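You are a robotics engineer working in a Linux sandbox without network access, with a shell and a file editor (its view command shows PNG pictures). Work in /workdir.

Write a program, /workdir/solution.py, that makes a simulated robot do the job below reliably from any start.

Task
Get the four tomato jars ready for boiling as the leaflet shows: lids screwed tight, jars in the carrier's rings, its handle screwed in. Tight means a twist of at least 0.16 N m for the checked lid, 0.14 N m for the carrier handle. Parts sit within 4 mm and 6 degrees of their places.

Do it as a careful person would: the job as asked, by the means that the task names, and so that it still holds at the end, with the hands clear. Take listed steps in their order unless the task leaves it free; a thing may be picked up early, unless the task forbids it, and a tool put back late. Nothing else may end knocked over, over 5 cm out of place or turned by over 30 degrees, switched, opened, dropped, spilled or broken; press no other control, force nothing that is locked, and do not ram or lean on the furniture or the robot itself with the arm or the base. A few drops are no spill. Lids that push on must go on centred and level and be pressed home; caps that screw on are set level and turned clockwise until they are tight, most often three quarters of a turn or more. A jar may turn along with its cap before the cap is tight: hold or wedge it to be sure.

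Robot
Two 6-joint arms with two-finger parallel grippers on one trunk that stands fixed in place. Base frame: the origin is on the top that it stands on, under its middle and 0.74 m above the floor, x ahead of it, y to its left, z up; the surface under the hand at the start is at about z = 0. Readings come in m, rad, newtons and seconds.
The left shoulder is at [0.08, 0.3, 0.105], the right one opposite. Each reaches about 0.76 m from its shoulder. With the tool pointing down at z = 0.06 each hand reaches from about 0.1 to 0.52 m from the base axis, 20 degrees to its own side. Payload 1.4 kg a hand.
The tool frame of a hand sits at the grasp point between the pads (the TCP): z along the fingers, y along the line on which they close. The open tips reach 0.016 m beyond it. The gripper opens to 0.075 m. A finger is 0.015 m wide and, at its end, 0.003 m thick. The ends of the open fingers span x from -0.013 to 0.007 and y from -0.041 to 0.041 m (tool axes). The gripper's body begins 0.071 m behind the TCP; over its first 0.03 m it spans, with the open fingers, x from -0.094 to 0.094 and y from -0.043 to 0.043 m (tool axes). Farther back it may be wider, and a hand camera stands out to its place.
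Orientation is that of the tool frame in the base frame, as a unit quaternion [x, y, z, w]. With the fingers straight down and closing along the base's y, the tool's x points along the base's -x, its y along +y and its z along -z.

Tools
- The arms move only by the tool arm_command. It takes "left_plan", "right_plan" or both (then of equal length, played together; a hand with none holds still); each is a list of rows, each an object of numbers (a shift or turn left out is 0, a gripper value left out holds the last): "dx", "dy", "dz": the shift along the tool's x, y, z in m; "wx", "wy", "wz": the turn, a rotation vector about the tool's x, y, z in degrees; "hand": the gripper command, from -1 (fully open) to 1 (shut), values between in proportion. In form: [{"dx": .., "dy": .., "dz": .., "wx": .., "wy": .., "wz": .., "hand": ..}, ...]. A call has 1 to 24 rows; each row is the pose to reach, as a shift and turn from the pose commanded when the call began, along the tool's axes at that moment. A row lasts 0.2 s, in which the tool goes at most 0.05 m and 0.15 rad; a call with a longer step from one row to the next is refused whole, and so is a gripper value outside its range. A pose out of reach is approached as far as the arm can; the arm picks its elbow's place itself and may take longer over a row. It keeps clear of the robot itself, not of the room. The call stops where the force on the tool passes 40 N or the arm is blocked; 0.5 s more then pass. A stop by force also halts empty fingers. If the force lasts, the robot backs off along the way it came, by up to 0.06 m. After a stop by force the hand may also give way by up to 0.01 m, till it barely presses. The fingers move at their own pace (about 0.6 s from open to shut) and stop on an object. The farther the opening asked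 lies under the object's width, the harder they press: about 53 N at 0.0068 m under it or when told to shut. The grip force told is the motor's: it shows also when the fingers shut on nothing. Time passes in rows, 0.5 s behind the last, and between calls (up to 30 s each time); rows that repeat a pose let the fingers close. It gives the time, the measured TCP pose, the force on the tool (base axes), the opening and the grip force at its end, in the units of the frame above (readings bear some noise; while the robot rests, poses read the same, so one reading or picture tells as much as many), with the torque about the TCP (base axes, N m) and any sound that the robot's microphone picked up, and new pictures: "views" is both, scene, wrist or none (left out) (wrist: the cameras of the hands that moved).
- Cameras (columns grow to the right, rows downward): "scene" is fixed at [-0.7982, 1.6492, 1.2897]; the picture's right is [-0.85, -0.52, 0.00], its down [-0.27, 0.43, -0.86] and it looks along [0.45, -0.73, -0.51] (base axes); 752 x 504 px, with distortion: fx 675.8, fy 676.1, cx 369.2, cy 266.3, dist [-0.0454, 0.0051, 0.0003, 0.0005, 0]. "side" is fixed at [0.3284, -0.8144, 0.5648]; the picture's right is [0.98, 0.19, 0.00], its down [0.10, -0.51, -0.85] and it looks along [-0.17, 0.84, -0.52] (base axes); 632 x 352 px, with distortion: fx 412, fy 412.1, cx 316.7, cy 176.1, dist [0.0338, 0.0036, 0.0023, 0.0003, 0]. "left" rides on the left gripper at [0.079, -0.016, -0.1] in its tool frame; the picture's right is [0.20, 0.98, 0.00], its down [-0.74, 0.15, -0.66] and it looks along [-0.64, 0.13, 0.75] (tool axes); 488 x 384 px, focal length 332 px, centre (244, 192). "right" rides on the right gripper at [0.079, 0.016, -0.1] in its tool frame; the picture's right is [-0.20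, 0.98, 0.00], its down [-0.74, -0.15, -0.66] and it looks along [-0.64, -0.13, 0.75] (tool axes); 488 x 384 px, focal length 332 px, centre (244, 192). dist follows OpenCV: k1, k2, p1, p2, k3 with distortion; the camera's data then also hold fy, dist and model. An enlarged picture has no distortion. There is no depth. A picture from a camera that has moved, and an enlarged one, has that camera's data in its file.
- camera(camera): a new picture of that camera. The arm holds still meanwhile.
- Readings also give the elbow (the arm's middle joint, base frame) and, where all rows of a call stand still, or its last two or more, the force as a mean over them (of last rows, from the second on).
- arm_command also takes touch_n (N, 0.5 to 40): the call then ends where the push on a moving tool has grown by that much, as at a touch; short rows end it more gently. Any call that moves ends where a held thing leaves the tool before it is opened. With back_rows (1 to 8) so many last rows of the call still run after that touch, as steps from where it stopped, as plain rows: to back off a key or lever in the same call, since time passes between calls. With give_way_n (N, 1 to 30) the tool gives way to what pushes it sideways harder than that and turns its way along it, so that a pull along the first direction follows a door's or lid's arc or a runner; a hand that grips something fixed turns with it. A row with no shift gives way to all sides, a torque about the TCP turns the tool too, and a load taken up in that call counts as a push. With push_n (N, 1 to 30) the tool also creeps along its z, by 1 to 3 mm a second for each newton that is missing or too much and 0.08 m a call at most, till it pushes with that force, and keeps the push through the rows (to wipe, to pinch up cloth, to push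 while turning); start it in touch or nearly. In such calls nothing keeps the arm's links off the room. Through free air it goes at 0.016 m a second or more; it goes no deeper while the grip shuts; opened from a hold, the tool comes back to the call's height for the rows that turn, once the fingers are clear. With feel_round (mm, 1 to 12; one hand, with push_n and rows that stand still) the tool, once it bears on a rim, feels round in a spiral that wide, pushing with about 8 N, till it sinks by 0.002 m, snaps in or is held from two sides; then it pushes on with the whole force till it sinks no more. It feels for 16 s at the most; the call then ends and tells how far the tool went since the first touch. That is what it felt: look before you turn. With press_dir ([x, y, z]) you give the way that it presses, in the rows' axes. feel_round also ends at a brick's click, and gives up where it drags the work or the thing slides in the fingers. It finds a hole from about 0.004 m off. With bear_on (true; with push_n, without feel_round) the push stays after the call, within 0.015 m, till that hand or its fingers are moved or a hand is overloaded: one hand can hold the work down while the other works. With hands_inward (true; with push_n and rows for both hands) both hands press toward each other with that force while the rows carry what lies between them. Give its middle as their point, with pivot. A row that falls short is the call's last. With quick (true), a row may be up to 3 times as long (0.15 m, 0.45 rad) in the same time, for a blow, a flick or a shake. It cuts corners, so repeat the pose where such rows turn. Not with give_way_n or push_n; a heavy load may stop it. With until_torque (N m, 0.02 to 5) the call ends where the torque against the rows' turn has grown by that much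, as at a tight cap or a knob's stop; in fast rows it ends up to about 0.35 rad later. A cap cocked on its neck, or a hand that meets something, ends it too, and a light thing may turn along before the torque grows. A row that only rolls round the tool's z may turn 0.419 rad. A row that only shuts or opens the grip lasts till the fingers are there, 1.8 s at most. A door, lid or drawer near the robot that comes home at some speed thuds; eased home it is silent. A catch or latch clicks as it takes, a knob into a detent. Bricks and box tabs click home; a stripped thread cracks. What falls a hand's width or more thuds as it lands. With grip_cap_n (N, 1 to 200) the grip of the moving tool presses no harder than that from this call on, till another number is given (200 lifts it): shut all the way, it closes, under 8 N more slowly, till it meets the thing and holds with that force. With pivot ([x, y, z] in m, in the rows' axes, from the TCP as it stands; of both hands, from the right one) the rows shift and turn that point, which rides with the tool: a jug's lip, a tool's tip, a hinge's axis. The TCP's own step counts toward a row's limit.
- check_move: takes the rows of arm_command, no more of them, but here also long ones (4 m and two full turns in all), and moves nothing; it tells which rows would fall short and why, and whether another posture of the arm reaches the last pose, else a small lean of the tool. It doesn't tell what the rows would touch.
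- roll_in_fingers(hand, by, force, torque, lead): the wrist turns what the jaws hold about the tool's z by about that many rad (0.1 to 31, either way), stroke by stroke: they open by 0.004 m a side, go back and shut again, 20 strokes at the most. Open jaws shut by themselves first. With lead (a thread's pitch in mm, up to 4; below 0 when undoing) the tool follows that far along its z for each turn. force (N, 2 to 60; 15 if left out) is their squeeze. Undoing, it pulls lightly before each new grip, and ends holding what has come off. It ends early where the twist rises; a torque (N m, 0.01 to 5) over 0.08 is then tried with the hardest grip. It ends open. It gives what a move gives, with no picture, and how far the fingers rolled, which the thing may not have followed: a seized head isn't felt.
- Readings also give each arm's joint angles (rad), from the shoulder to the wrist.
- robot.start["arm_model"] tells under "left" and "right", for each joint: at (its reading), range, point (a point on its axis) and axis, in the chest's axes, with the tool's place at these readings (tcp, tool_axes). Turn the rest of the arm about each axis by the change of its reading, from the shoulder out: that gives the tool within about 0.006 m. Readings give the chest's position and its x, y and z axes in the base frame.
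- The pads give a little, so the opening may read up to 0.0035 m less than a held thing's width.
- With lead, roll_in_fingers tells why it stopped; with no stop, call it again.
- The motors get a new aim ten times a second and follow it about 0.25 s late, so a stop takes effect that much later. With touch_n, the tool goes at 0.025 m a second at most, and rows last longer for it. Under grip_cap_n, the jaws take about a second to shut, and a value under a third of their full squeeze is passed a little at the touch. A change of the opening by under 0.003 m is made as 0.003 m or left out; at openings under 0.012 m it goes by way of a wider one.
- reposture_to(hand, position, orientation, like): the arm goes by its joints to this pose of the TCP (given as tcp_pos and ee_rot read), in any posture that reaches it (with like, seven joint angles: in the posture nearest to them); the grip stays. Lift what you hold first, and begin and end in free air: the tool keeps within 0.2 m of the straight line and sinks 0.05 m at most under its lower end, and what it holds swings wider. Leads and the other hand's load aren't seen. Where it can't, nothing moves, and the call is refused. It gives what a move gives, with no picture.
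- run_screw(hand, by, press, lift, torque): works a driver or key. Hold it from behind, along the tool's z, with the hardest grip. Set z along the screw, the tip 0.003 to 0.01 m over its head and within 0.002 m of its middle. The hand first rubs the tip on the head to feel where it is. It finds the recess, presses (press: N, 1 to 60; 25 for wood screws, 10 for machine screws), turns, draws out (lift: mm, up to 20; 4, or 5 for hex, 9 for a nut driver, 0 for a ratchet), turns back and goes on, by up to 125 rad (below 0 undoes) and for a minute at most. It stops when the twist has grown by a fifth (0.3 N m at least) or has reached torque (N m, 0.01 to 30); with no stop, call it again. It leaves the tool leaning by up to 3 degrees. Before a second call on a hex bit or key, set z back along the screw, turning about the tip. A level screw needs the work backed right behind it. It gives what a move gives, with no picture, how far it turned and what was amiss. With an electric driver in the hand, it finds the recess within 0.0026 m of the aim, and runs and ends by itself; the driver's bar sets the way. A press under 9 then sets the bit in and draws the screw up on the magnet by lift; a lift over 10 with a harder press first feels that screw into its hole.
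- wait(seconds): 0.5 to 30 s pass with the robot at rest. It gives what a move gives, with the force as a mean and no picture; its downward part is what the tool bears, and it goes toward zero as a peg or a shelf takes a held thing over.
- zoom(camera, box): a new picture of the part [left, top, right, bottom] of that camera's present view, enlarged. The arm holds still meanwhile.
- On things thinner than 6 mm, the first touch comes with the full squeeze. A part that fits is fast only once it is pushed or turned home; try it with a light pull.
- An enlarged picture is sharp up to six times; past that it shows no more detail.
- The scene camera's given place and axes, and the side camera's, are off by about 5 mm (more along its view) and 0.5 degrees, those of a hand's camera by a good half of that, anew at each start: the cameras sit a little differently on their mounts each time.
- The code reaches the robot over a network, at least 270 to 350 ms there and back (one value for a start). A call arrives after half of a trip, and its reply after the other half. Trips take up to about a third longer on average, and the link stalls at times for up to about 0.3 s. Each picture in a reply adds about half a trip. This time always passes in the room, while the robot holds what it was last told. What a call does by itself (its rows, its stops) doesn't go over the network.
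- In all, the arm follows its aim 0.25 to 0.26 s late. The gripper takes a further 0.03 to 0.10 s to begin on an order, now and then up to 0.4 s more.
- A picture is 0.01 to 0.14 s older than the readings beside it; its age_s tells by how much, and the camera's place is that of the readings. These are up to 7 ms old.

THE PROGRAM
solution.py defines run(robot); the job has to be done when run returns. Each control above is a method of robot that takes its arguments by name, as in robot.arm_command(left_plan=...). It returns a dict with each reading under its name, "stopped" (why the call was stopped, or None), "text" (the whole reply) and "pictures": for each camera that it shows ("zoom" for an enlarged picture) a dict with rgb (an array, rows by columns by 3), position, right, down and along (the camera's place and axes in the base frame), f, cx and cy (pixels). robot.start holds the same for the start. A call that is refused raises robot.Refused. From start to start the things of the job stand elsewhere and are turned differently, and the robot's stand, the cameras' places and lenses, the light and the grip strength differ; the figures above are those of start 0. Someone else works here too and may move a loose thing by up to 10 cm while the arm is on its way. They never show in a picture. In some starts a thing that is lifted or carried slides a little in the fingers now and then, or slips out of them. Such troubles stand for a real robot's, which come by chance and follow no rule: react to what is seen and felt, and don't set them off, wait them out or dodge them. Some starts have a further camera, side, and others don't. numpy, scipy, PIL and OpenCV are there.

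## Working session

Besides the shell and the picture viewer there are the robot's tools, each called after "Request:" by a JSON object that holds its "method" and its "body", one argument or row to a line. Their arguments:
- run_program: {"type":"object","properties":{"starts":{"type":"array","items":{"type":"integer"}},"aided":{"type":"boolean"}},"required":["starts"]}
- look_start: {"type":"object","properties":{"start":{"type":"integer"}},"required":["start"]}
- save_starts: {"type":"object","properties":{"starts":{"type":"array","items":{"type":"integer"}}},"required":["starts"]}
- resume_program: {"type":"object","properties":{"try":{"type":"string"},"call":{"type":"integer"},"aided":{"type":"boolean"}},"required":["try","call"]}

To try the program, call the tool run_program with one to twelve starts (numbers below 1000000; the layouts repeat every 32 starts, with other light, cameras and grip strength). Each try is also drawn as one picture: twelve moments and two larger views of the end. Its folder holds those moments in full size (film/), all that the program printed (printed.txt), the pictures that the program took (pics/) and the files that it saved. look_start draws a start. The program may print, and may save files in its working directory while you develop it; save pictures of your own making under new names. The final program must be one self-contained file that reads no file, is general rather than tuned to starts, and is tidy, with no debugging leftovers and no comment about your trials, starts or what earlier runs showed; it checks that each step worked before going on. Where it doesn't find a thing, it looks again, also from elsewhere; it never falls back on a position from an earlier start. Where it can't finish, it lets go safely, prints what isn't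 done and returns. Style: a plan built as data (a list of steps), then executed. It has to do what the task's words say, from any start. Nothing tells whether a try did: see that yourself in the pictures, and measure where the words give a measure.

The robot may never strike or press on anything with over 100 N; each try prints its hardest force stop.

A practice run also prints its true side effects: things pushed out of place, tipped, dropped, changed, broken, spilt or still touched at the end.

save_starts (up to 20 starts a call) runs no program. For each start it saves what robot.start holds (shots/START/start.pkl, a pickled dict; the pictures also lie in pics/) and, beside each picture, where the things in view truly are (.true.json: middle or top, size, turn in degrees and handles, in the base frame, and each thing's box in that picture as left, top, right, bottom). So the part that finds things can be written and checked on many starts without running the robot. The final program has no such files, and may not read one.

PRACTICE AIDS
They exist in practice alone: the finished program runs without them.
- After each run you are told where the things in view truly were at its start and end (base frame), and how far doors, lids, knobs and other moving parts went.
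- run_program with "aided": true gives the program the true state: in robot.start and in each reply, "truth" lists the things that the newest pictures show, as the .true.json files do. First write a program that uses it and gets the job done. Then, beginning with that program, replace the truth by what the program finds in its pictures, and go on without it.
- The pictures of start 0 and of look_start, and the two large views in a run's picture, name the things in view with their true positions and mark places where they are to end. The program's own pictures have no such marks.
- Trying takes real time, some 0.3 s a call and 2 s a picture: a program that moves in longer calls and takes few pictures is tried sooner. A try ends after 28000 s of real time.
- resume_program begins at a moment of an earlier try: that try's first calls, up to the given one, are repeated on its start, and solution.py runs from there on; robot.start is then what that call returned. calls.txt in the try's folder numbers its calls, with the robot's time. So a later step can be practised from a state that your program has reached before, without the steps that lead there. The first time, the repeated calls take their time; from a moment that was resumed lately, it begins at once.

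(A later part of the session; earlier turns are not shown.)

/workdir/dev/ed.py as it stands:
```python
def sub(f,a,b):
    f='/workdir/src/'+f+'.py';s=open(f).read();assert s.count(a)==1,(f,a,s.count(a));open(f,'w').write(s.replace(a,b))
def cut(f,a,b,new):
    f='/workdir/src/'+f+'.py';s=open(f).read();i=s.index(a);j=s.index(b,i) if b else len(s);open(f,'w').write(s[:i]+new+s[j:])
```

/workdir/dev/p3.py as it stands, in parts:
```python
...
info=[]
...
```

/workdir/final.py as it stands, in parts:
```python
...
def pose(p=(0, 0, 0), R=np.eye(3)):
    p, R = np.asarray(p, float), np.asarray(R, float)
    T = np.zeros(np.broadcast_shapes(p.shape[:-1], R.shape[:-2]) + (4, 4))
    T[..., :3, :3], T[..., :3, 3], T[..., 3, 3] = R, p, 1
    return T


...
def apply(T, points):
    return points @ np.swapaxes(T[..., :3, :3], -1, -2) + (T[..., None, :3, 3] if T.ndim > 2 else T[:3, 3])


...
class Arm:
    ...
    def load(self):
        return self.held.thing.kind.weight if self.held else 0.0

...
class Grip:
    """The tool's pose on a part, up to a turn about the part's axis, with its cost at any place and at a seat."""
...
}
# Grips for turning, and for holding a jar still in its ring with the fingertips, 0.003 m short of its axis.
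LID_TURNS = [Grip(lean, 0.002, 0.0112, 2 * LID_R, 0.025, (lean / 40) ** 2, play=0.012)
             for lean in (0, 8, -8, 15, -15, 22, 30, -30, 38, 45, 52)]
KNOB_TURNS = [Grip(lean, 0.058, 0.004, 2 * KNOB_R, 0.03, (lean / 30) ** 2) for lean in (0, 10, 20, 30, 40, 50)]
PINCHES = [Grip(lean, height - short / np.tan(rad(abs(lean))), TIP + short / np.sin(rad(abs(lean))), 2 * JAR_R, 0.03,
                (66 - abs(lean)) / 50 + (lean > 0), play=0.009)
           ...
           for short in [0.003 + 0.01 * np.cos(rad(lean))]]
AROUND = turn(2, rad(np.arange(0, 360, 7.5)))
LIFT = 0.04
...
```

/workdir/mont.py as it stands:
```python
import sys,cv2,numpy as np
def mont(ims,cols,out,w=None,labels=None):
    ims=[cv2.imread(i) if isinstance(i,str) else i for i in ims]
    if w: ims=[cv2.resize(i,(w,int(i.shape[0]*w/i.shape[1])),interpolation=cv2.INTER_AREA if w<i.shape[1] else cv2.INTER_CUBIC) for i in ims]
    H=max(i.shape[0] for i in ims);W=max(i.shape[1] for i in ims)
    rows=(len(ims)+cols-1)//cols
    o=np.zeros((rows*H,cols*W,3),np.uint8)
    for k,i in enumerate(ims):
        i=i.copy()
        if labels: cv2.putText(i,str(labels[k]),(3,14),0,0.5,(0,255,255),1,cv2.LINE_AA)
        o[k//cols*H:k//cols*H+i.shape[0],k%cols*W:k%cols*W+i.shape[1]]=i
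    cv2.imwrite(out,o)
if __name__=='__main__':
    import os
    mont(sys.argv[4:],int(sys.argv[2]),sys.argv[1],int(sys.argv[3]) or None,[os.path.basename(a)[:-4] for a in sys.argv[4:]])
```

View /workdir/v/a.png

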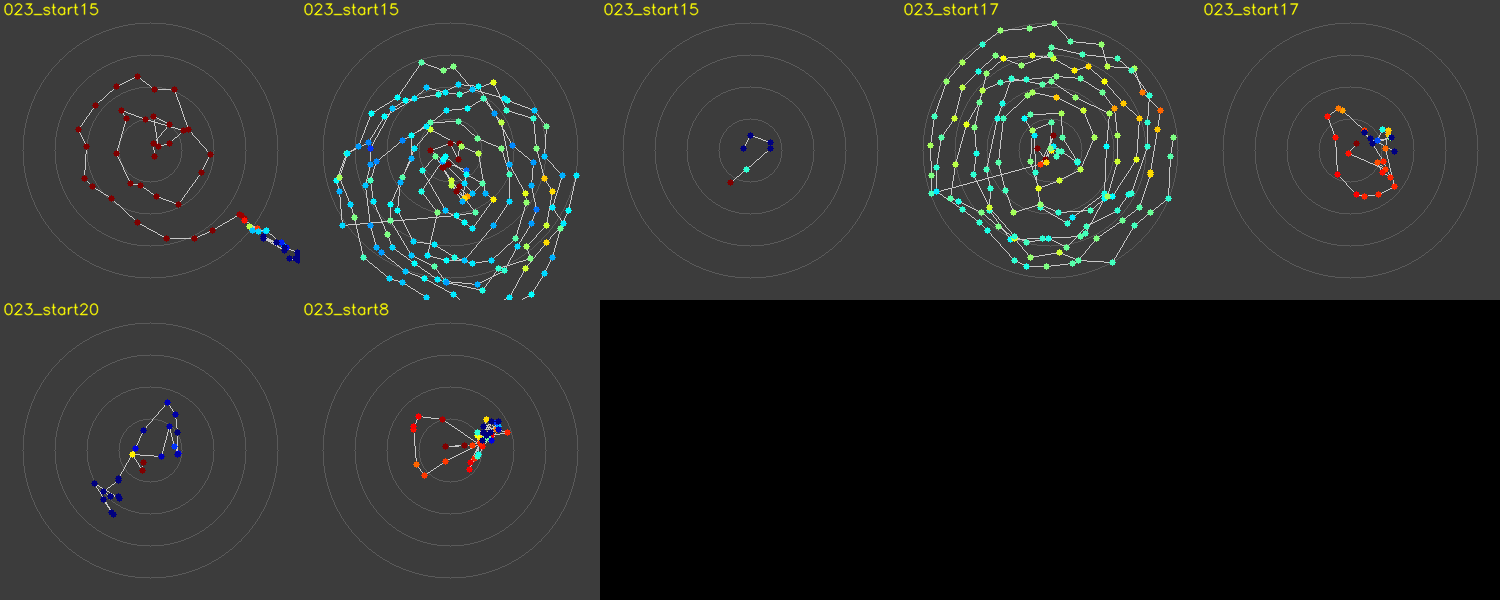

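```bash
cd /workdir && cat > dev/ht.py <<'EOF'
import pickle,sys,numpy as np
np.set_printoptions(precision=1,suppress=True,linewidth=250)
L=pickle.load(open(f"/workdir/runs/{sys.argv[1].replace('_','_start')}/log.pkl",'rb'))
for n in eval('np.r_[%s]'%sys.argv[2]):
    e=L[n];T=e.get('truth') or []
    h=[x for x in T if x['name']=='carrier handle'];c=[x for x in T if x['name']=='jar carrier']
    if h and c: print(n,(np.array(h[0]['centre'])-[*c[0]['centre'][:2],0])*1e3,h[0]['tilt'],h[0]['yaw'],c[0]['centre'],c[0]['yaw'])
print(h[0])
EOF
python3 dev/ht.py 023_15 706,708,740,750,760,763,859,862,866,872,880,900,1117:1124; python3 dev/dv.py 3 023_15:172,207,242
```

```text
706 [-3. -5. 98.] 4 -141.0 [0.285, 0.069, 0.016] 99.0
708 [-3. -4. 92.] 5 -141.0 [0.285, 0.069, 0.016] 99.0
740 [-1. -9. 91.] 5 -141.0 [0.285, 0.069, 0.016] 99.0
750 [  1. -11.  87.] 5 -141.0 [0.285, 0.069, 0.016] 99.0
760 [  3. -12.  84.] 5 -141.0 [0.285, 0.069, 0.016] 99.0
763 [  3. -11.  80.] 6 -141.0 [0.285, 0.069, 0.016] 99.0
859 [  3.  -2. 102.] 1 -126.0 [0.285, 0.069, 0.016] 99.0
862 [ 2. -1. 98.] 1 -126.0 [0.285, 0.069, 0.016] 99.0
866 [ 2. -2. 97.] 1 -126.0 [0.285, 0.069, 0.016] 99.0
872 [ 2. -3. 92.] 1 -126.0 [0.285, 0.069, 0.016] 99.0
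880 [ 2. -3. 91.] 2 -126.0 [0.285, 0.069, 0.016] 99.0
900 [ 0. -8. 91.] 1 -126.0 [0.285, 0.069, 0.016] 99.0
1117 [  1.  -1. 100.] 1 -131.0 [0.285, 0.069, 0.016] 99.0
1118 [ 1. -2. 97.] 1 -131.0 [0.285, 0.069, 0.016] 99.0
1119 [ 1. -1. 93.] 1 -131.0 [0.285, 0.069, 0.016] 99.0
1120 [ 2. -1. 90.] 1 -131.0 [0.285, 0.069, 0.016] 99.0
1121 [ 2. -1. 89.] 1 -131.0 [0.285, 0.069, 0.016] 99.0
1122 [ 1. -1. 86.] 1 -131.0 [0.285, 0.069, 0.016] 99.0
1123 [ 0.  0. 84.] 0 -131.0 [0.286, 0.069, 0.016] 99.0
{'name': 'carrier handle', 'centre': [0.286, 0.069, 0.084], 'size': [0.032, 0.032, 0.138], 'yaw': -131.0, 'tilt': 0, 'foot_top_z': [0.015, 0.153]}
```

View /workdir/v/a.png

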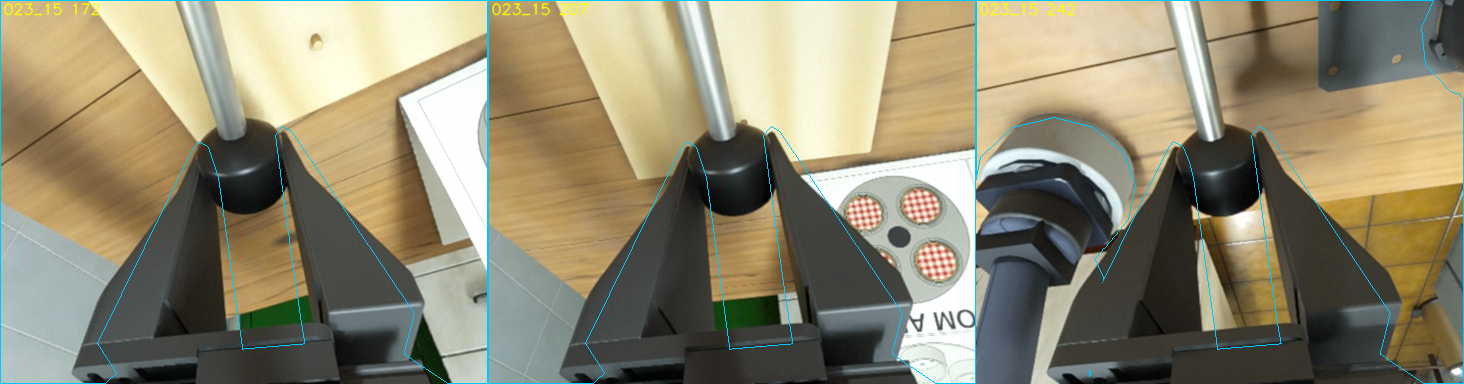

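```bash
cd /workdir && grep -B7 "TROUBLE" runs/023_start8/notes.txt | grep -v " rub \|inspect" | cut -c1-200; echo; grep -B7 "TROUBLE" runs/023_start17/notes.txt | grep -v " rub \|inspect" | cut -c1-200;echo; grep -B5 "TROUBLE" runs/023_start20/notes.txt | grep -v " rub \|inspect" | cut -c1-200; grep -h "plan handle\|in hand handle" runs/023_start{8,17,20}/notes.txt | cut -c1-150
```

```text
 778.0 c386 v96 again lid[365 175  86] t2 h153 err[ 0.1  0.6 -0.8] tt0 ty-76 True
 778.0 c386 v96 turning 1.3 177
 786.9 c390 v96 at grip l[361.6 194.1  64.1] F[0.6 0.3 0.7] M-0.03 w64.8 g0 off[ 0.4 -0.1 -0.1] 0.4deg
 788.7 c391 v96 closed l[362.3 193.7  64.5] F[ 1.4  2.1 -0.5] M0.00 w54.2 g55
 788.7 c391 v96 pinched jar[365 175  50] t0 h0 err[1.1 0.6 0. ] tt0 ty156 [-0.7]
 788.7 c391 v96 strokes right 38 34
 798.2 c395 v96 at grip r[372.8 152.4 111. ] F[5.1 6.5 1.6] M-0.03 w65.5 g0 off[  5.9 -13.2  15. ] 0.0deg
 798.2 c395 v96 TROUBLE tighten lid 2 the fingers met something on their way to the lid
--
1103.2 c542 v134 stroke l[285.3  87.   97.5] F[-1.5  0.9 20.2] M0.18 w52.5 g55 40 None
1106.3 c544 v134 STEP tighten lid 3
1111.7 c548 v136 again lid[290  88  86] t1 h-19 err[ 1.4 -0.4 -1.4] tt0 ty-109 True
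1111.7 c548 v136 turning 0.24 496
1129.3 c553 v136 at grip r[270.4  87.6  73.6] F[-0.7  3.  -1.7] M-0.02 w65.1 g0 off[ 0.5 -0.  -0.6] 0.2deg
1131.0 c554 v136 closed r[269.4  88.5  78.1] F[-0.4  0.7  0.4] M-0.03 w0.0 g40
1132.5 c555 v136 TROUBLE tighten lid 3 the fingers did not close on the jar as they should
--
1242.0 c610 v160 STEP tighten lid 3
1257.8 c617 v163 again lid[290  88  87] t0 h0 err[-32.6  -0.4  -2. ] tt28 ty-111 False
1257.8 c617 v163 turning 0.91 496
1274.9 c622 v163 at grip l[273.6  76.8  74.3] F[-0.6 -4.6 -1.9] M0.05 w65.1 g0 off[0.1 0.5 0. ] 0.2deg
1276.4 c623 v163 closed l[274.8  73.9  77. ] F[-1.1 -2.1  0.7] M-0.01 w0.0 g42
1277.8 c624 v163 TROUBLE tighten lid 3 the fingers did not close on the jar as they should
--
1385.3 c679 v187 STEP tighten lid 3
1400.3 c686 v190 again lid[290  88  87] t0 h0 err[-33.6 -24.4   1. ] tt38 ty-101 False
1400.3 c686 v190 turning 2.33 498
1441.9 c692 v190 at grip r[270.8  92.2  54.9] F[ 0.2  0.9 -0.5] M-0.03 w64.8 g0 off[-0.1  0.7 -0.4] 0.2deg
1443.4 c693 v190 closed r[269.5  92.5  54.5] F[-1.9 -3.5  1. ] M0.02 w0.0 g41
1445.8 c694 v190 TROUBLE tighten lid 3 the fingers did not close on the jar as they should
--
1789.0 c850 v230 again lid[293 165  87] t1 h32 err[ 1.1 -0.3 -0.3] tt0 ty116 True
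1789.0 c850 v230 turning 1.43 401
1809.2 c856 v230 at grip l[273.  163.2  74.1] F[-0.1 -0.3 -1.4] M0.00 w65.1 g0 off[ 0.3  0.5 -0.4] 0.2deg
1811.1 c857 v230 closed l[272.6 162.5  74.8] F[-0.8 -1.4  0.7] M0.03 w53.2 g55
1811.1 c857 v230 pinched jar[293 165  50] t0 h0 err[ 0.1 -2.3  0.2] tt0 ty20 [0.2]
1811.1 c857 v230 strokes right 22 34
1826.7 c865 v230 at grip r[293.3 156.7 102.3] F[-0.2  0.5  0.5] M0.00 w66.1 g0 off[ 0.2 -1.   4.1] 0.4deg
1826.7 c865 v230 TROUBLE tighten lid 4 the fingers met something on their way to the lid
--
2066.1 c983 v269 last look handle[333 -10  32] t98 h-107 err[0.4 0.1 7.8] tt87 ty155 False
2075.5 c987 v271 plan handle[334 -10  23] t90 h-108 err[ 1.1 -0.5 -0.6] tt87 ty155 0.8 right 7 None
2084.4 c990 v272 last look handle[333 -10  25] t88 h-108 err[0.3 0.  1. ] tt87 ty155 True
2092.0 c995 v272 at grip r[314.4 -69.5  28.6] F[ 0.9  1.3 -1.2] M-0.01 w46.9 g0 off[ 0.1 -0.2 -0.7] 0.2deg
2093.3 c996 v272 closed r[314.5 -69.4  28.7] F[0.  0.2 0.1] M0.03 w30.4 g55
2101.8 c999 v273 in hand handle[341 131 176] t1 h138 err[ 1.5 -1.1 -0.9] tt1 ty-37 False [-0.  0.  0.  0. -0.  0.]
2103.8 c1000 v273 TROUBLE set the handle on its stud the handle met something on its way down

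 864.3 c414 v104 pinched jar[ 245 -119   50] t0 h0 err[-0.3 -0.6  0. ] tt1 ty32 [-0.1]
 864.3 c414 v104 strokes right 0 34
 873.6 c418 v104 at grip r[ 245.3 -121.6   99.6] F[-3.  -2.1 -1.3] M-0.05 w66.0 g0 off[ 0.3  0.1 -0.6] 0.3deg
 875.4 c419 v104 closed r[ 246.  -120.8   99.5] F[-0.8 -0.1  0.2] M0.01 w52.4 g50
 884.3 c421 v104 stroke r[ 243.7 -122.9   98.7] F[0.2 0.6 3.3] M-0.13 w52.4 g50 24 stopped in row 15 (right hand): the torque grew by the amoun
 890.6 c425 v104 closed r[ 244.8 -122.5  100.3] F[1.4 0.  0.4] M-0.07 w52.4 g50
 895.0 c427 v104 stroke r[ 250.1 -124.6   99.8] F[3.6 1.4 3.5] M0.01 w52.4 g50 5 stopped in row 5 (right hand): the torque grew by the amount
 896.0 c428 v104 TROUBLE tighten lid 2 the jar slipped out of the fingers that held it still
--
1770.5 c918 v173 TROUBLE set the handle on its stud the handle did not find its stud

1059.7 c485 v119 stroke r[ 205.1 -147.4   98.3] F[-1.7 -1.7  5.3] M-0.03 w52.5 g50 4 stopped in row 4 (right hand): the torque grew by the amount
1062.4 c487 v119 STEP tighten lid 2
1068.2 c491 v121 again lid[ 203 -145   86] t1 h79 err[ 0.6  0.4 -1. ] tt0 ty25 True
1068.2 c491 v121 turning 0.34 258
1080.1 c495 v121 TROUBLE tighten lid 2 found no free way for the right arm
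2061.7 c981 v268 plan handle[333 -10  32] t98 h-107 err[0.4 0.1 7.8] tt87 ty155 0.81 right 7 None
2075.5 c987 v271 plan handle[334 -10  23] t90 h-108 err[ 1.1 -0.5 -0.6] tt87 ty155 0.8 right 7 None
2101.8 c999 v273 in hand handle[341 131 176] t1 h138 err[ 1.5 -1.1 -0.9] tt1 ty-37 False [-0.  0.  0.  0. -0.  0.]
2109.6 c1003 v274 in hand handle[366 -69 160] t87 h-180 err[ 0.9 -0.8  1.3] tt85 ty79 False [-0.  0.  0.  0. -0.  0.]
2250.2 c1078 v306 plan handle[372 -73  24] t89 h-180 err[ 0.5 -0.6  0.1] tt88 ty83 0.61 left 7 None
2278.9 c1091 v308 in hand handle[337 129 177] t2 h27 err[1.  0.5 0.8] tt0 ty-140 False [ 0.  0.  0.  0. -0.  0.]
1572.8 c747 v171 plan handle[ 382 -396   26] t89 h-170 err[-0.4 -1.5  1.6] tt88 ty95 0.52 right 7 None
1597.8 c758 v173 in hand handle[296 -90 177] t1 h-46 err[-0.6  0.4 -2.8] tt0 ty-168 False [ 0.  0.  0.  0. -0.  0.]
1780.8 c922 v174 in hand handle[ 369 -297  163] t88 h-160 err[-0.  -0.8 -0.7] tt88 ty106 False [ 0.  0.  0.  0. -0.  0.]
1925.2 c1003 v208 plan handle[ 370 -296   25] t87 h-160 err[-0.9 -0.2  1.5] tt88 ty106 0.44 right 7 None
1946.3 c1012 v210 in hand handle[295 -88 176] t1 h-16 err[-0.3 -0.7  0.4] tt1 ty-167 False [-0.  0.  0.  0.  0.  0.]
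1749.9 c818 v189 plan handle[ 424 -258   20] t95 h87 err[ 0.5 -2.6  0.6] tt93 ty159 0.74 right 4 None
1773.9 c829 v191 in hand handle[ 239 -100  179] t1 h38 err[ 0.3 -1.1 -3.3] tt1 ty-122 False [-0.  0.  0.  0.  0.  0.]
```

```bash
cd /workdir && awk '$1>1440 && $1<1790' runs/023_start8/notes.txt | grep -v " rub " | cut -c1-170 | head -20; cat > dev/jt.py <<'EOF'
import pickle,sys,numpy as np
np.set_printoptions(precision=1,suppress=True,linewidth=250)
L=pickle.load(open(f"/workdir/runs/{sys.argv[1].replace('_','_start')}/log.pkl",'rb'))
for n in eval('np.r_[%s]'%sys.argv[2]):
    e=L[n];T=e.get('truth') or []
    print(n,e['name'][:4],e.get('left_width'),e.get('right_width'),' '.join(f"{x['name'][-3:]}{(np.array(x['centre'])*1e3).round().astype(int)}t{x['tilt']}y{x['yaw']:.0f}" for x in T if x['name'] in ('tomato jar','jar carrier')))
EOF
python3 dev/jt.py 023_8 548,553,554,555,556,557,617,622,623,624,686,692,693,694,695,696; python3 dev/lg.py 023_8 549:558;python3 dev/dv.py 3 023_8:135,160-163,187,188
```

```text
1441.9 c692 v190 at grip r[270.8  92.2  54.9] F[ 0.2  0.9 -0.5] M-0.03 w64.8 g0 off[-0.1  0.7 -0.4] 0.2deg
1443.4 c693 v190 closed r[269.5  92.5  54.5] F[-1.9 -3.5  1. ] M0.02 w0.0 g41
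1445.8 c694 v190 TROUBLE tighten lid 3 the fingers did not close on the jar as they should
1539.8 c745 v212 found lid[ 363 -222   13] t18 h-87 err[ 0.2 -0.6 -1. ] tt19 ty-111 0.9
1555.1 c750 v214 inspect handle[333 -10  27] t89 h-107 err[0.2 0.3 2.9] tt87 ty155 2 2 0.52
1555.1 c750 v214 found handle[333 -10  27] t89 h-107 err[0.2 0.3 2.9] tt87 ty155 0.44
1555.1 c750 v214 STEP tighten lid 3
1567.2 c755 v216 inspect lid[309  85  86] t1 h61 err[ 1.2 -0.8 -1.5] tt0 ty-116 2 2 0.79
1567.2 c755 v216 again lid[309  85  86] t1 h61 err[ 1.2 -0.8 -1.5] tt0 ty-116 True
1567.2 c755 v216 turning 3.61 421
1599.3 c761 v216 at grip r[289.3  86.9  74. ] F[ 0.  -3.9  0.6] M-0.05 w64.8 g0 off[ 0.4 -0.3 -0.2] 0.2deg
1601.0 c762 v216 closed r[289.6  87.2  74.5] F[-0.7 -2.4  0.8] M0.01 w52.8 g55
1601.0 c762 v216 pinched jar[309  85  50] t0 h0 err[ 1.2 -1.8  0. ] tt0 ty-42 [-0.7]
1601.0 c762 v216 strokes left 15 34
1609.9 c767 v216 at grip l[305.5  81.1  99.4] F[ 0.8 -0.8  0.4] M0.01 w65.8 g0 off[-0.   0.3  0.4] 0.3deg
1611.7 c768 v216 closed l[305.2  80.9  99.6] F[-1.4  1.8  0.5] M-0.02 w52.2 g55
1619.7 c770 v216 stroke l[303.6  84.5  99.3] F[ 0.9 -0.3  3.2] M-0.10 w52.2 g55 22 stopped in row 14 (left hand): the torque grew by the amount
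1625.9 c774 v216 closed l[305.1  81.7  99.5] F[-0.6  1.3  1.6] M-0.01 w52.2 g55
1629.0 c776 v216 stroke l[303.8  81.7  99.8] F[-2.8  3.5 -0.7] M-0.16 w52.2 g55 1 stopped in row 3 (left hand): the torque grew by the amount 
1653.5 c787 v218 inspect lid[309  87  85] t1 h70 err[ 1.3 -0.1 -1.5] tt0 ty-140 2 2 0.8
548 zoom None None ier[328 133  16]t0y-86 jar[283 172  50]t0y47 jar[365 176  50]t0y156 jar[289  88  50]t0y-34 jar[371  94  50]t0y160
553 arm_ 0.0749 0.0651 ier[328 133  16]t0y-86 jar[283 172  50]t0y47 jar[365 176  50]t0y156 jar[289  88  50]t0y-34 jar[371  94  50]t0y160
554 arm_ 0.0749 0.0 ier[330 133  16]t0y-85 jar[285 170  50]t0y48 jar[366 176  50]t0y157 jar[306  91  57]t28y-43 jar[375  95  50]t0y161
555 arm_ 0.0749 0.0648 ier[330 133  16]t0y-85 jar[285 170  50]t0y48 jar[366 176  50]t0y157 jar[306  89  56]t28y-42 jar[376  95  50]t0y161
556 arm_ 0.0749 0.0749 ier[330 133  16]t0y-85 jar[285 170  50]t0y48 jar[366 176  50]t0y157 jar[306  89  56]t28y-42 jar[376  95  50]t0y161
557 arm_ 0.0749 0.0749 ier[330 133  16]t0y-85 jar[285 170  50]t0y48 jar[366 176  50]t0y157 jar[306  89  56]t28y-42 jar[376  95  50]t0y161
617 zoom None None ier[330 133  16]t0y-85 jar[285 170  50]t0y48 jar[366 176  50]t0y157 jar[306  89  56]t28y-42 jar[376  95  50]t0y161
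622 arm_ 0.0651 0.0749 ier[330 133  16]t0y-85 jar[285 170  50]t0y48 jar[366 176  50]t0y157 jar[306  89  56]t28y-42 jar[376  95  50]t0y161
623 arm_ 0.0 0.0749 ier[331 133  16]t0y-85 jar[285 171  50]t0y48 jar[366 177  50]t0y157 jar[306  98  56]t37y-36 jar[376  97  50]t0y158
624 arm_ 0.0648 0.0749 ier[331 133  16]t0y-85 jar[285 171  50]t0y48 jar[366 177  50]t0y157 jar[306  98  56]t38y-36 jar[376  97  50]t0y158
686 zoom None None ier[331 133  16]t0y-85 jar[285 171  50]t0y48 jar[366 177  50]t0y157 jar[306  98  56]t38y-36 jar[376  97  50]t0y158
692 arm_ 0.0749 0.0648 ier[331 133  16]t0y-85 jar[285 171  50]t0y48 jar[366 177  50]t0y157 jar[306  98  56]t38y-36 jar[376  97  50]t0y158
693 arm_ 0.0749 0.0 ier[338 133  16]t0y-80 jar[290 167  50]t0y53 jar[370 179  50]t0y161 jar[311  86  53]t8y-41 jar[386 100  50]t0y163
694 arm_ 0.0749 0.0648 ier[338 133  16]t0y-80 jar[290 167  50]t0y53 jar[370 179  50]t0y161 jar[308  86  50]t0y-41 jar[386 100  50]t0y163
695 arm_ 0.0749 0.0745 ier[338 133  16]t0y-80 jar[290 167  50]t0y53 jar[370 179  50]t0y161 jar[308  86  50]t0y-41 jar[386 100  50]t0y163
696 arm_ 0.0749 0.0745 ier[338 133  16]t0y-80 jar[290 167  50]t0y53 jar[370 179  50]t0y161 jar[308  86  50]t0y-41 jar[386 100  50]t0y163
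549 l 17 [ 340.6   42.  -167.3  -47.   -23.3 -101.9] -1.0 [] [159.9 433.9 272.5] [1.7, -0.4, 2.2] 0.02 0.0749 
550 r 24 [ 194.8  397.5  -20.    15.   -45.5 -160.9] -0.7333333333333334 [] [370.7 -49.3 169.4] [-0.5, -3.0, 0.3] -0.01 0.0651 
551 r 8 [-182.9   22.2  -94.2   18.4    5.9  -44.8] -0.7333333333333334 [] [239.9  89.6  94.8] [0.8, -4.5, 0.5] -0.02 0.0651 
552 r 6 [-1.1  0.9 29.4 -0.2  0.1 -0.2]  ['touch_n'] [265.3  88.1  83.7] [1.8, -4.7, 0.2] 0.02 0.0651 
553 r 1 [-1.7 -0.8  0.9  0.3 -0.3 -0.2]  [] [265.9  88.9  81.2] [-0.7, 3.0, -1.7] -0.02 0.0651 
554 r 1 [ 0.  0. -0. -0. -0.  0.] 1.0 [] [264.8  89.7  85.7] [-0.4, 0.7, 0.4] -0.03 0.0 stopped in row 1 (right hand): the held thing left the tool; the commanded pose is now the measured one
555 r 1 [ 0.  0.  0.  0. -0.  0.] -0.7333333333333334 [] [264.8  89.2  84.6] [-1.6, 1.7, 0.3] -0.03 0.0648 
556 r 1 [ 0.  0.  0.  0. -0.  0.] -1.0 [] [265.2  89.1  84.4] [-1.0, 0.7, -1.2] 0.0 0.0749 
557 r 4 [  0.   -0.4 -49.1   0.4  -0.   -0.1]  [] [218.8  90.1 101.5] [2.0, -5.2, 0.6] 0.02 0.0749 
```

View /workdir/v/a.png

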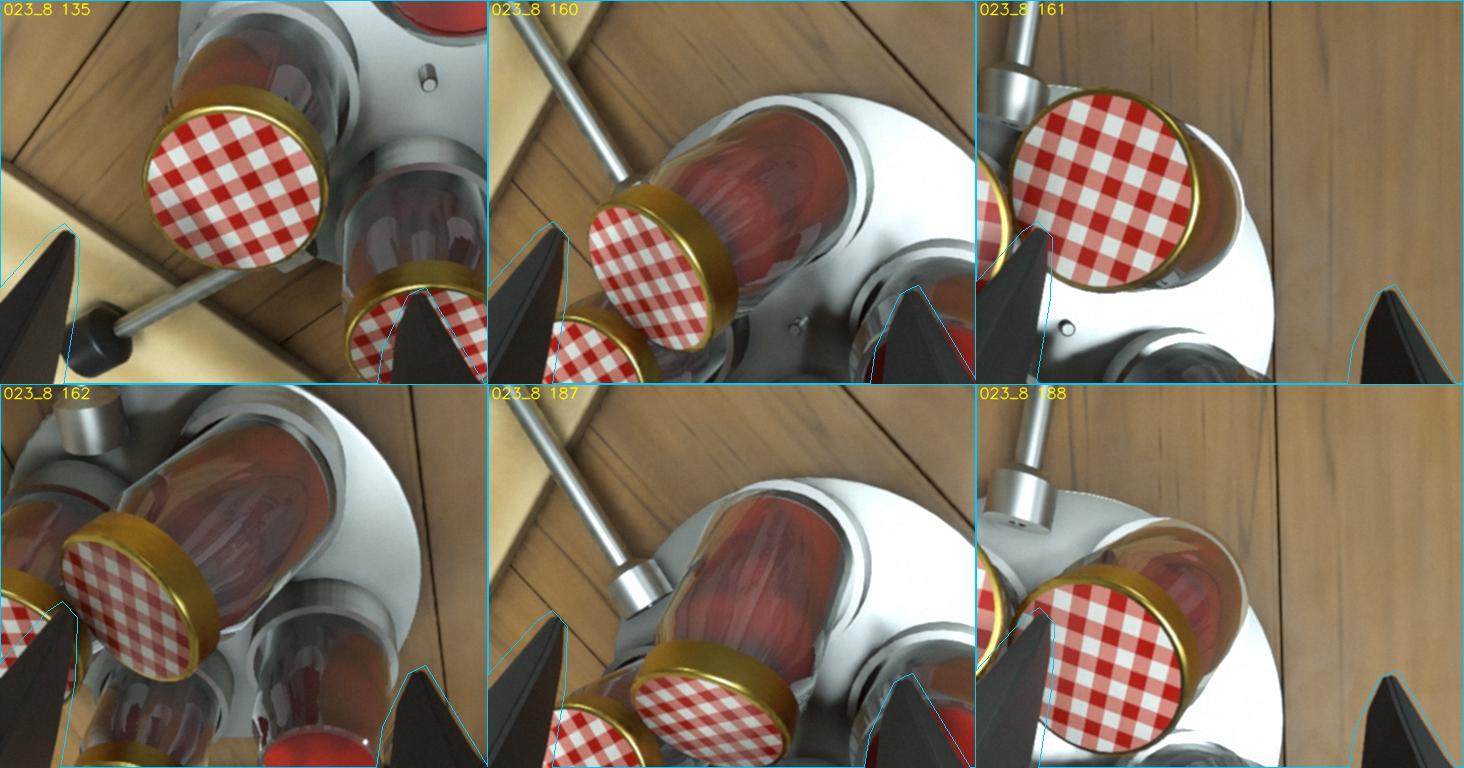

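```bash
cd /workdir && cat dev/p3.py; sed -n 1,200p dev/p1.py | head -50; grep -h -B1 "pinched" runs/023_*/notes.txt | grep closed | sed 's/.* w/w/' | tr '\n' ' '; echo; grep -h -A3 "last look jar" runs/023_*/notes.txt | grep closed | sed 's/.* w/w/' | tr '\n' ' '
```

```text
from p1 import *
import h_plan
def lean(g): return f"{np.degrees(np.arctan2(g.T[0,2],-g.T[2,2])):.0f}"
info=[]
h_plan.trace=lambda *w:info.append(w)
for s in eval(sys.argv[1]):
    c=make(s,0);t0=time.time();out=[]
    for k,j in enumerate(c.loose(JAR)): j.T=ring_place(c,k,JAR_Z);j.seat=k
    for k,l in enumerate(sorted(c.loose(LID),key=lambda t:norm(t.at-c.carrier[:3,3]))):
        l.T=ring_place(c,k,LID_TIGHT_Z);l.seat=k
        try: h,(a,g,T,ln)=plan_held_strokes(c,l,c.seated(JAR,k))
        except Trouble: out.append('NONE');continue
        q=lambda a,T:inverse(a.hand,T)[0];b=h[0]
        r1=Space(b,c.shapes(b)+[level(.012)],OPENING).route(PARK,q(b,backed(h[2],.03)),.022,c.rng) is None
        b.read=forward(b.hand,b.read_joints(q(b,h[2])));b.width=.053
        r2=Space(a,c.shapes(a)+[level(.012)],OPENING).route(PARK,q(a,backed(T,.025)),.022,c.rng) is None
        b.read=forward(b.hand,b.read_joints(PARK));b.width=OPENING
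        out.append(f"{a.hand[0]}{lean(g)}:{np.degrees(ln):.0f}/{lean(h[1])},{(h[2][2,3]+h[2][2,2]*TIP)*1e3:.0f}({info[-1][1]:.1f}){'!h'*r1}{'!t'*r2}")
    print(s,*out,'%.0fs'%(time.time()-t0),flush=True)
"""offline: plan all moves for the 32 layouts"""
import sys,json,pickle,time;sys.path[:0]=['/workdir/src']
from j_main import *
np.set_printoptions(precision=2,suppress=True,linewidth=190)
class R: pass
STAT=[];_route=Space.route
def route(s,a,b,*k):
    t=time.time();w=_route(s,a,b,*k);r=np.array([0.4,0.4,0.35,0.25,0.2,0.1])
    if w and len(w)>2: STAT.append((time.time()-t,len(w),(np.abs(np.diff(w,axis=0))@r).sum()-np.abs(a-b)@r))
    return w
Space.route=route
import atexit;atexit.register(lambda:STAT and print('routes',len(STAT),'mean',np.mean(STAT,0),'max',np.max(STAT,0)))
def make(s,seed=0):
    r=R();r.start=pickle.load(open(f'/workdir/shots/{s}/start.pkl','rb'));c=Cell(r);rng=np.random.default_rng(s+100*seed)
    th=json.load(open(f'/workdir/shots/{s}/pics/000_scene.true.json'))['things'];n=lambda k:[t for t in th if t['name']==k]
    flat=lambda t,d=0:pose([*t['centre'][:2],0],rot(2,rad(t['yaw']+d)))
    c.carrier=flat(n('jar carrier')[0]);lf=n('preserves leaflet');c.leaflet=pose([lf[0]['centre'][0]-.094,lf[0]['centre'][1],0]) if lf else pose([.5,.127,0])
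    c.boards=[flat(t,90) for t in n('jar board')+n('lid board')];c.trivets=[pose([t['centre'][0]-.09,t['centre'][1],0]) for t in n('trivet base')];c.mapped=True
    for k,name in ((LID,'checked lid'),(JAR,'tomato jar'),(HANDLE,'carrier handle')):
        for t in sorted(n(name),key=lambda t:t['tilt']):
            best=None
            for i in range(30):
                T=pose(t['centre'])@turn(2,rad(t['yaw']-90) if k is JAR and seed==0 else rng.uniform(0,6.28))@turn(1,rad(t['tilt']));P=apply(T,k.spheres[:,:3]);d=min((sh(P)-k.spheres[:,3]).min() for sh in c.obstacles()+c.supports()+[cylinder(pose(foot(h)),.04,-.2,0) for h in SIDE])
                if best is None or d>best[0]: best=d,T
                if d>-.002: break
            c.things.append(Thing(k,best[1]))
    for a in c.arms: a.read=forward(a.hand,a.read_joints(PARK))
    c.rings=RINGS[np.argsort(-norm(apply(c.carrier,RINGS)-foot('left')))];return c
def move(c,t,goal,rise,log):
    for i in range(5):
        cost,arm,g,pl=first_move(c,t,goal[None],rise)
        if np.isinf(cost): log.append('NOPLAN%s'%t.at);return
        log[-1]+=f"{arm.hand[0]}{np.degrees(np.arctan2(g.T[0,2],-g.T[2,2])):.0f}{'' if pl is None else '^' if pl[2,2]>.8 else '_'}"+(f'({cost:.1f})' if pl is None and cost>1.6 else '')
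        A=best_hold(c,arm,t,t.T[None],g)[1];q=lambda T:inverse(arm.hand,T)[0]
        if Space(arm,c.shapes(arm)+[level(.012)]).route(PARK,q(backed(A,g.back)),.022,c.rng) is None: log[-1]+='!r0'
        arm.held=Held(t,g);P=goal if pl is None else pl;r=rise if pl is None else LIFT;B=best_hold(c,arm,t,P[None],g,r)[1];arm.width=g.width
        if Space(arm,c.shapes(arm)+[level(.012)],g.width,g.carrying(t.kind)).route(q(room_above(c,arm,A,LIFT)),q(room_above(c,arm,B,r)),.022,c.rng) is None: log[-1]+='!r1'
        arm.held=None;arm.width=OPENING;t.T=P
        if pl is None: return
def strokes(c,t,G):
    try: a,g,T,l=plan_strokes(c,t,G);return f"/{a.hand[0]}{np.degrees(np.arctan2(g.T[0,2],-g.T[2,2])):.0f}:{np.degrees(l):.0f}"
    except Trouble: return '/NONE'
if __name__=='__main__':
  for s in eval(sys.argv[1]):
    c=make(s,int(sys.argv[2]));log=[];t0=time.time()
    for kind,z in ((JAR,JAR_Z),(LID,LID_SET_Z)):
        for k in range(4):
            g=ring_place(c,k,z);t=choose(c,kind,g);log.append('');move(c,t,g,LIFT,log);t.T=g;t.seat=k
            if kind is LID: t.T=ring_place(c,k,LID_TIGHT_Z);log[-1]+=strokes(c,t,LID_TURNS)
        log.append('|')
w52.7 g52 w53.6 g52 w53.4 g52 w54.1 g52 w52.0 g49 w53.4 g50 w53.0 g50 w53.0 g50 w54.1 g50 w54.2 g50 w54.2 g50 w53.7 g50 w54.2 g50 w53.9 g55 w54.2 g55 w54.2 g54 w52.8 g55 w53.2 g55 w51.8 g55 
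w54.7 g52 w54.5 g52 w55.2 g52 w54.5 g52 w55.4 g50 w55.4 g50 w55.4 g49 w55.1 g50 w54.6 g50 w54.6 g50 w55.3 g50 w54.7 g50 w55.3 g50 w54.6 g50 w54.7 g50 w54.6 g55 w54.6 g55 w54.6 g55 w55.3 g55 
```

```bash
cd /workdir/dev && python3 - <<'EOF'
from ed import *
cut('h_plan','# Grips for turning, and','LID_TURNS =','# Grips for turning, and for holding a jar still in its ring with fingertips that reach just past its axis.\n')
cut('h_plan','PINCHES =','AROUND =','''PINCHES = [Grip(lean, height - short / np.tan(rad(abs(lean))), TIP + short / np.sin(rad(abs(lean))), 2 * JAR_R, 0.035,
                (66 - abs(lean)) / 50 + (lean > 0) + cost, play=0.009)
           for lean in (-38, -45, -52, -59, -66, 52, 59, 66) for height in (-0.007, 0.002, 0.01, 0.015)
           for past, cost in ((0.006, 0), (0.003, 1.5), (0, 4)) for short in [0.01 * np.cos(rad(lean)) - past]]
''')
s=open('p1.py').read().replace("class R: pass","class R: pass\nJAR_Z,LID_SET_Z,LID_TIGHT_Z=.05,.091,.087\ndef ring_place(c,k,z): return pose(apply(c.carrier,c.rings[k])+z*Z)");open('p1.py','w').write(s)
s=open('p3.py').read().replace("({info[-1][1]:.1f})","p{(-(h[1].T[0,3]+h[1].T[0,2]*TIP)*-np.sign(h[1].T[0,2])-.01*h[1].T[2,2])*1e3:.0f}({info[-1][1]:.1f})");open('p3.py','w').write(s)
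EOF
(OMP_NUM_THREADS=1 python3 p3.py "range(16)" > /tmp/a.txt & OMP_NUM_THREADS=1 python3 p3.py "range(16,32)" > /tmp/b.txt; wait); cat /tmp/a.txt /tmp/b.txt
```

```text
0 l45:34/-52,54p8(2.1) r38:34/-59,55p8(1.6) r0:34/-59,55p8(0.8) l0:34/-59,55p8(0.6) 18s
1 l-8:34/-59,68p8(2.4) r45:34/-52,54p8(1.9) l0:34/-66,68p7(0.8) r45:34/-52,54p8(1.9) 25s
2 l38:34/-52,62p8(3.1) r45:34/-52,54p8(2.0) r0:34/-59,55p8(0.5) l0:34/-59,55p8(0.7) 26s
3 l38:34/-52,62p8(3.6) r38:34/-59,55p8(1.8) l0:34/-66,68p7(0.9) r38:34/-59,55p8(1.7) 29s
4 l-15:34/-52,45p8(1.7) r45:34/-52,54p8(1.9) l0:34/-59,55p8(0.8) r45:34/-52,54p8(1.9) 21s
5 l45:34/-52,54p8(2.5) r15:34/-66,68p7(1.6) r38:34/-59,63p8(2.2) r38:34/-59,55p8(1.3) 28s
6 l38:34/-52,54p8(2.5) r0:34/-59,55p8(0.6) r38:34/-59,55p8(1.9) l0:34/-59,55p8(0.8) 28s
7 l45:28/-52,54p8(2.3) l45:34/-52,54p8(1.9) r52:34/-38,45p8(4.6) r0:34/-59,55p8(0.9) 29s
8 l-15:28/-52,62p8(3.5) r45:34/-52,54p8(2.0) l0:34/-59,55p8(0.9) r45:34/-52,54p8(1.9) 26s
9 l-15:34/-52,45p8(2.4) r45:34/-52,54p8(2.0) r0:34/-59,55p8(0.6) l0:34/-59,55p8(0.9) 24s
10 l45:34/-52,54p8(2.0) r0:34/-66,68p7(0.8) r38:34/-52,54p8(2.5) l0:34/-59,55p8(0.5) 18s
11 l-8:28/-52,45p8(2.4) r45:34/-52,54p8(1.9) l0:34/-59,55p8(0.9) l0:34/-59,55p8(0.9) 24s
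12 l-8:28/-52,45p8(2.4) r38:34/-52,54p8(2.5) l0:34/-59,55p8(0.9) r45:34/-52,54p8(1.9) 25s
13 l-15:34/-52,45p8(1.7) r45:34/-52,54p8(1.9) l0:34/-66,68p7(0.7) l0:34/-66,63p7(1.0) 17s
14 l45:34/-52,54p8(2.3) r45:34/-52,54p8(2.0) r0:34/-59,55p8(0.5) l0:34/-59,55p8(0.7) 22s
15 l-8:34/-59,68p8(1.8) r0:34/-59,55p8(0.6) r45:34/-52,54p8(2.0) l0:34/-59,55p8(0.8)!h 26s
routes 61 mean [0.23 3.23 0.13] max [2.55 4.   0.48]
16 l-15:34/-45,45p8(3.0) r52:34/-52,54p8(2.4) l0:34/-66,68p7(0.7) l-8:34/-52,54p8(1.4) 18s
17 l45:34/-52,54p8(1.9) r0:34/-59,55p8(0.9)!h r-8:34/-66,68p7(0.8) l0:34/-59,55p8(0.6) 27s
18 l-8:34/-66,68p7(0.8) l0:34/-59,55p8(1.1) r45:34/-52,54p8(1.9) l8:34/-66,63p7(1.5)!h 32s
19 l45:34/-45,54p8(4.1) r-8:34/-66,68p7(0.8) l8:34/-66,68p7(1.3) r-8:34/-59,63p8(1.4) 29s
20 l45:34/-52,45p8(2.5) l15:34/-66,68p7(1.6) r0:34/-66,68p7(0.6) l45:34/-45,54p8(4.3) 38s
21 l38:34/-52,62p8(2.8) r45:34/-52,54p8(1.9) r0:34/-59,55p8(0.5) l0:34/-66,68p7(0.8) 23s
22 l-8:34/-66,68p7(0.7) r0:34/-59,55p8(0.9) r38:34/-52,54p8(2.5) l-8:34/-52,45p8(1.8)!h 39s
23 l52:34/-45,54p8(3.0) r45:34/-52,54p8(2.0) r0:34/-59,55p8(0.6) l0:34/-59,55p8(0.8) 23s
24 l-8:34/-59,55p8(1.0) r45:34/-52,54p8(2.0) l-8:34/-52,54p8(2.5)!h r38:34/-59,55p8(1.6) 33s
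25 l-8:34/-52,54p8(1.4) r38:34/-59,55p8(1.5) l-8:34/-59,55p8(0.8)!h r45:34/-52,54p8(2.1) 28s
26 l-15:34/-45,45p8(2.5) l-15:34/-52,45p8(1.4) r45:34/-52,54p8(2.1) r8:34/-66,68p7(1.3) 29s
27 l-15:28/-52,62p8(3.5) r38:34/-59,55p8(1.8) r8:34/-66,68p7(2.0) r15:34/-66,68p7(1.6) 41s
28 l0:34/-66,68p7(1.6) r45:34/-52,54p8(2.0) l0:34/-59,55p8(0.8) r45:34/-52,54p8(1.9) 21s
29 l-8:34/-52,54p8(1.1) NONE r38:34/-59,55p8(1.4) r38:34/-59,55p8(1.3)!h 55s
30 l38:34/-52,62p8(2.8) r45:34/-52,54p8(2.0) r0:34/-59,55p8(0.5) l0:34/-59,55p8(0.7) 21s
31 l52:34/-45,54p8(3.6) r38:34/-59,55p8(2.0) r0:34/-59,55p8(0.6) l0:34/-59,55p8(0.6) 17s
routes 69 mean [0.35 3.29 0.16] max [4.27 6.   0.82]
```

```bash
cd /workdir/dev && python3 lg.py 023_8 392:397;python3 lg.py 023_8 858:867; python3 lg.py 023_8 998:1002; python3 lg.py 023_20 492:498
```

```text
392 r 24 [ 357.7  520.   -72.1  -90.4   -2.5 -123.3] -0.7600000000000002 [] [365.2 152.  122.4] [5.2, 5.0, 2.5] -0.01 0.0655 
393 r 1 [ 0.6 -3.   2.7  0.1 -0.3  0.4]  [] [369.2 153.9 118.4] [7.1, 7.6, 2.3] -0.02 0.0655 
394 r 5 [-0.2  0.5 24.9  0.  -0.1  0. ]  ['touch_n'] [370.2 155.3 117. ] [3.8, 5.1, 2.1] -0.04 0.0655 stopped in row 2 (right hand): the force on the tool changed by as much as was asked; the commanded pose now lies on the row's line, as far along as the tool got
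395 r 5 [-1.2  2.9 21.9  0.1 -0.1  0.1]  ['touch_n'] [370.8 155.7 115.3] [5.1, 6.5, 1.6] -0.03 0.0655 stopped in row 2 (right hand): the force on the tool changed by as much as was asked; the commanded pose now lies on the row's line, as far along as the tool got
396 l 1 [-0.  0.  0. -0.  0. -0.] -0.8720000000000001 [] [356.8 195.   64.1] [0.4, 0.1, -0.6] -0.03 0.07 
858 r 24 [ 392.1  457.  -104.2  -67.6    3.5 -124.7] -0.7600000000000002 [] [291.7 153.9 127.1] [3.7, 5.6, 1.2] -0.02 0.0661 
859 r 1 [ 3.8  1.   0.1 -0.  -0.2 -0.3]  [] [289.1 149.8 124. ] [4.7, 8.3, 3.3] -0.09 0.0661 
860 r 1 [-2.6 -2.1 -1.5  0.2 -0.1 -0.2]  [] [291.8 152.4 128.5] [-3.3, -7.0, -2.3] -0.05 0.0661 
861 r 1 [ 1.7  0.6  1.6 -0.3  0.6  0.1]  [] [290.1 150.8 123.8] [3.4, 8.2, 1.9] 0.04 0.0661 
862 r 5 [-0.2  0.5 24.9  0.  -0.  -0. ]  ['touch_n'] [289.6 153.  118.4] [-0.5, -2.2, -2.8] 0.03 0.0661 stopped in row 3 (right hand): the force on the tool changed by as much as was asked; the commanded pose now lies on the row's line, as far along as the tool got
863 r 4 [-1.8 -1.3 17.   0.6 -0.4  0.5]  ['touch_n'] [289.1 153.8 110.8] [-0.2, 0.4, -0.7] 0.0 0.0661 stopped in row 4 (right hand): the force on the tool changed by as much as was asked; the commanded pose now lies on the row's line, as far along as the tool got
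864 r 3 [-4.  -1.7  9.7  0.5 -0.4  0.1]  ['touch_n'] [290.3 158.9 108.8] [3.3, 6.9, 1.6] 0.02 0.0661 stopped in row 3 (right hand): the force on the tool changed by as much as was asked; the commanded pose now lies on the row's line, as far along as the tool got
865 r 2 [ 0.  -0.6  5.9  0.2  0.2 -0. ]  ['touch_n'] [291.2 160.1 107.4] [-0.2, 0.5, 0.5] 0.0 0.0661 stopped in row 2 (right hand): the force on the tool changed by as much as was asked; the commanded pose now lies on the row's line, as far along as the tool got
866 l 1 [ 0.  0. -0. -0.  0.  0.] -0.8453333333333333 [] [263.  156.1  80.6] [-1.0, -0.1, 0.6] 0.0 0.0693 
998 r 23 [-206.6   43.6   44.1  -28.4   43.8  136. ]  [] [339.  132.3 240.6] [-8.8, -4.9, -5.7] 0.01 0.0304 
999 camera
1000 r 7 [-64.5   0.4  45.1   0.    0.2   0.1]  ['touch_n'] [339.7 132.  231.8] [8.3, 3.7, 1.2] 0.02 0.0304 stopped in row 1 (right hand): the force on the tool changed by as much as was asked; the commanded pose now lies on the row's line, as far along as the tool got
1001 r 3 [ 40.3  18.5 -24.8  -6.    1.8  -8.6]  [] [354.9 144.6 278.9] [-4.6, -4.1, -3.9] -0.04 0.0304 
492 r 24 [   6.4  115.5  -46.3   58.8  -13.2 -115.9] -0.7333333333333334 [] [  95.7 -103.4  201.7] [1.4, 1.3, 1.1] 0.04 0.0649 
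493 r 7 [-10.6 103.4  81.2 -23.6  22.3 -21. ] -0.7333333333333334 [] [ 133.9 -120.5  126.4] [-1.8, -0.3, 4.1] -0.14 0.0649 right hand out of reach, approached as far as the arm can: row 5 (row 5: the arm would meet the robot's body; short by 0.019 m and 0.087 rad)
494 r 4 [-15.4  34.8  30.4 -11.    4.8  -5.1] -0.7333333333333334 [] [ 133.9 -120.4  126.3] [-0.6, -0.1, 3.1] -0.1 0.0649 right hand out of reach, approached as far as the arm can: row 1 (row 1: the arm would meet the robot's body; short by 0.013 m and 0.07 rad)
495 r 4 [-15.4  34.9  30.3 -11.    4.6  -5.1] -0.7333333333333334 [] [ 133.9 -120.4  126.3] [-1.2, 1.0, 3.2] -0.14 0.0649 right hand out of reach, approached as far as the arm can: row 1 (row 1: the arm would meet the robot's body; short by 0.014 m and 0.07 rad)
496 r 1 [ 0.  0. -0.  0.  0. -0.] -1.0 [] [ 132.5 -117.8  127.7] [-3.0, 3.2, 9.1] -0.64 0.0743 
497 r 2 [  1.1  -3.9 -25.9   1.2   0.5   0.6]  [] [ 111.7 -123.3  139.5] [2.7, -0.3, -1.2] 0.02 0.075 
```

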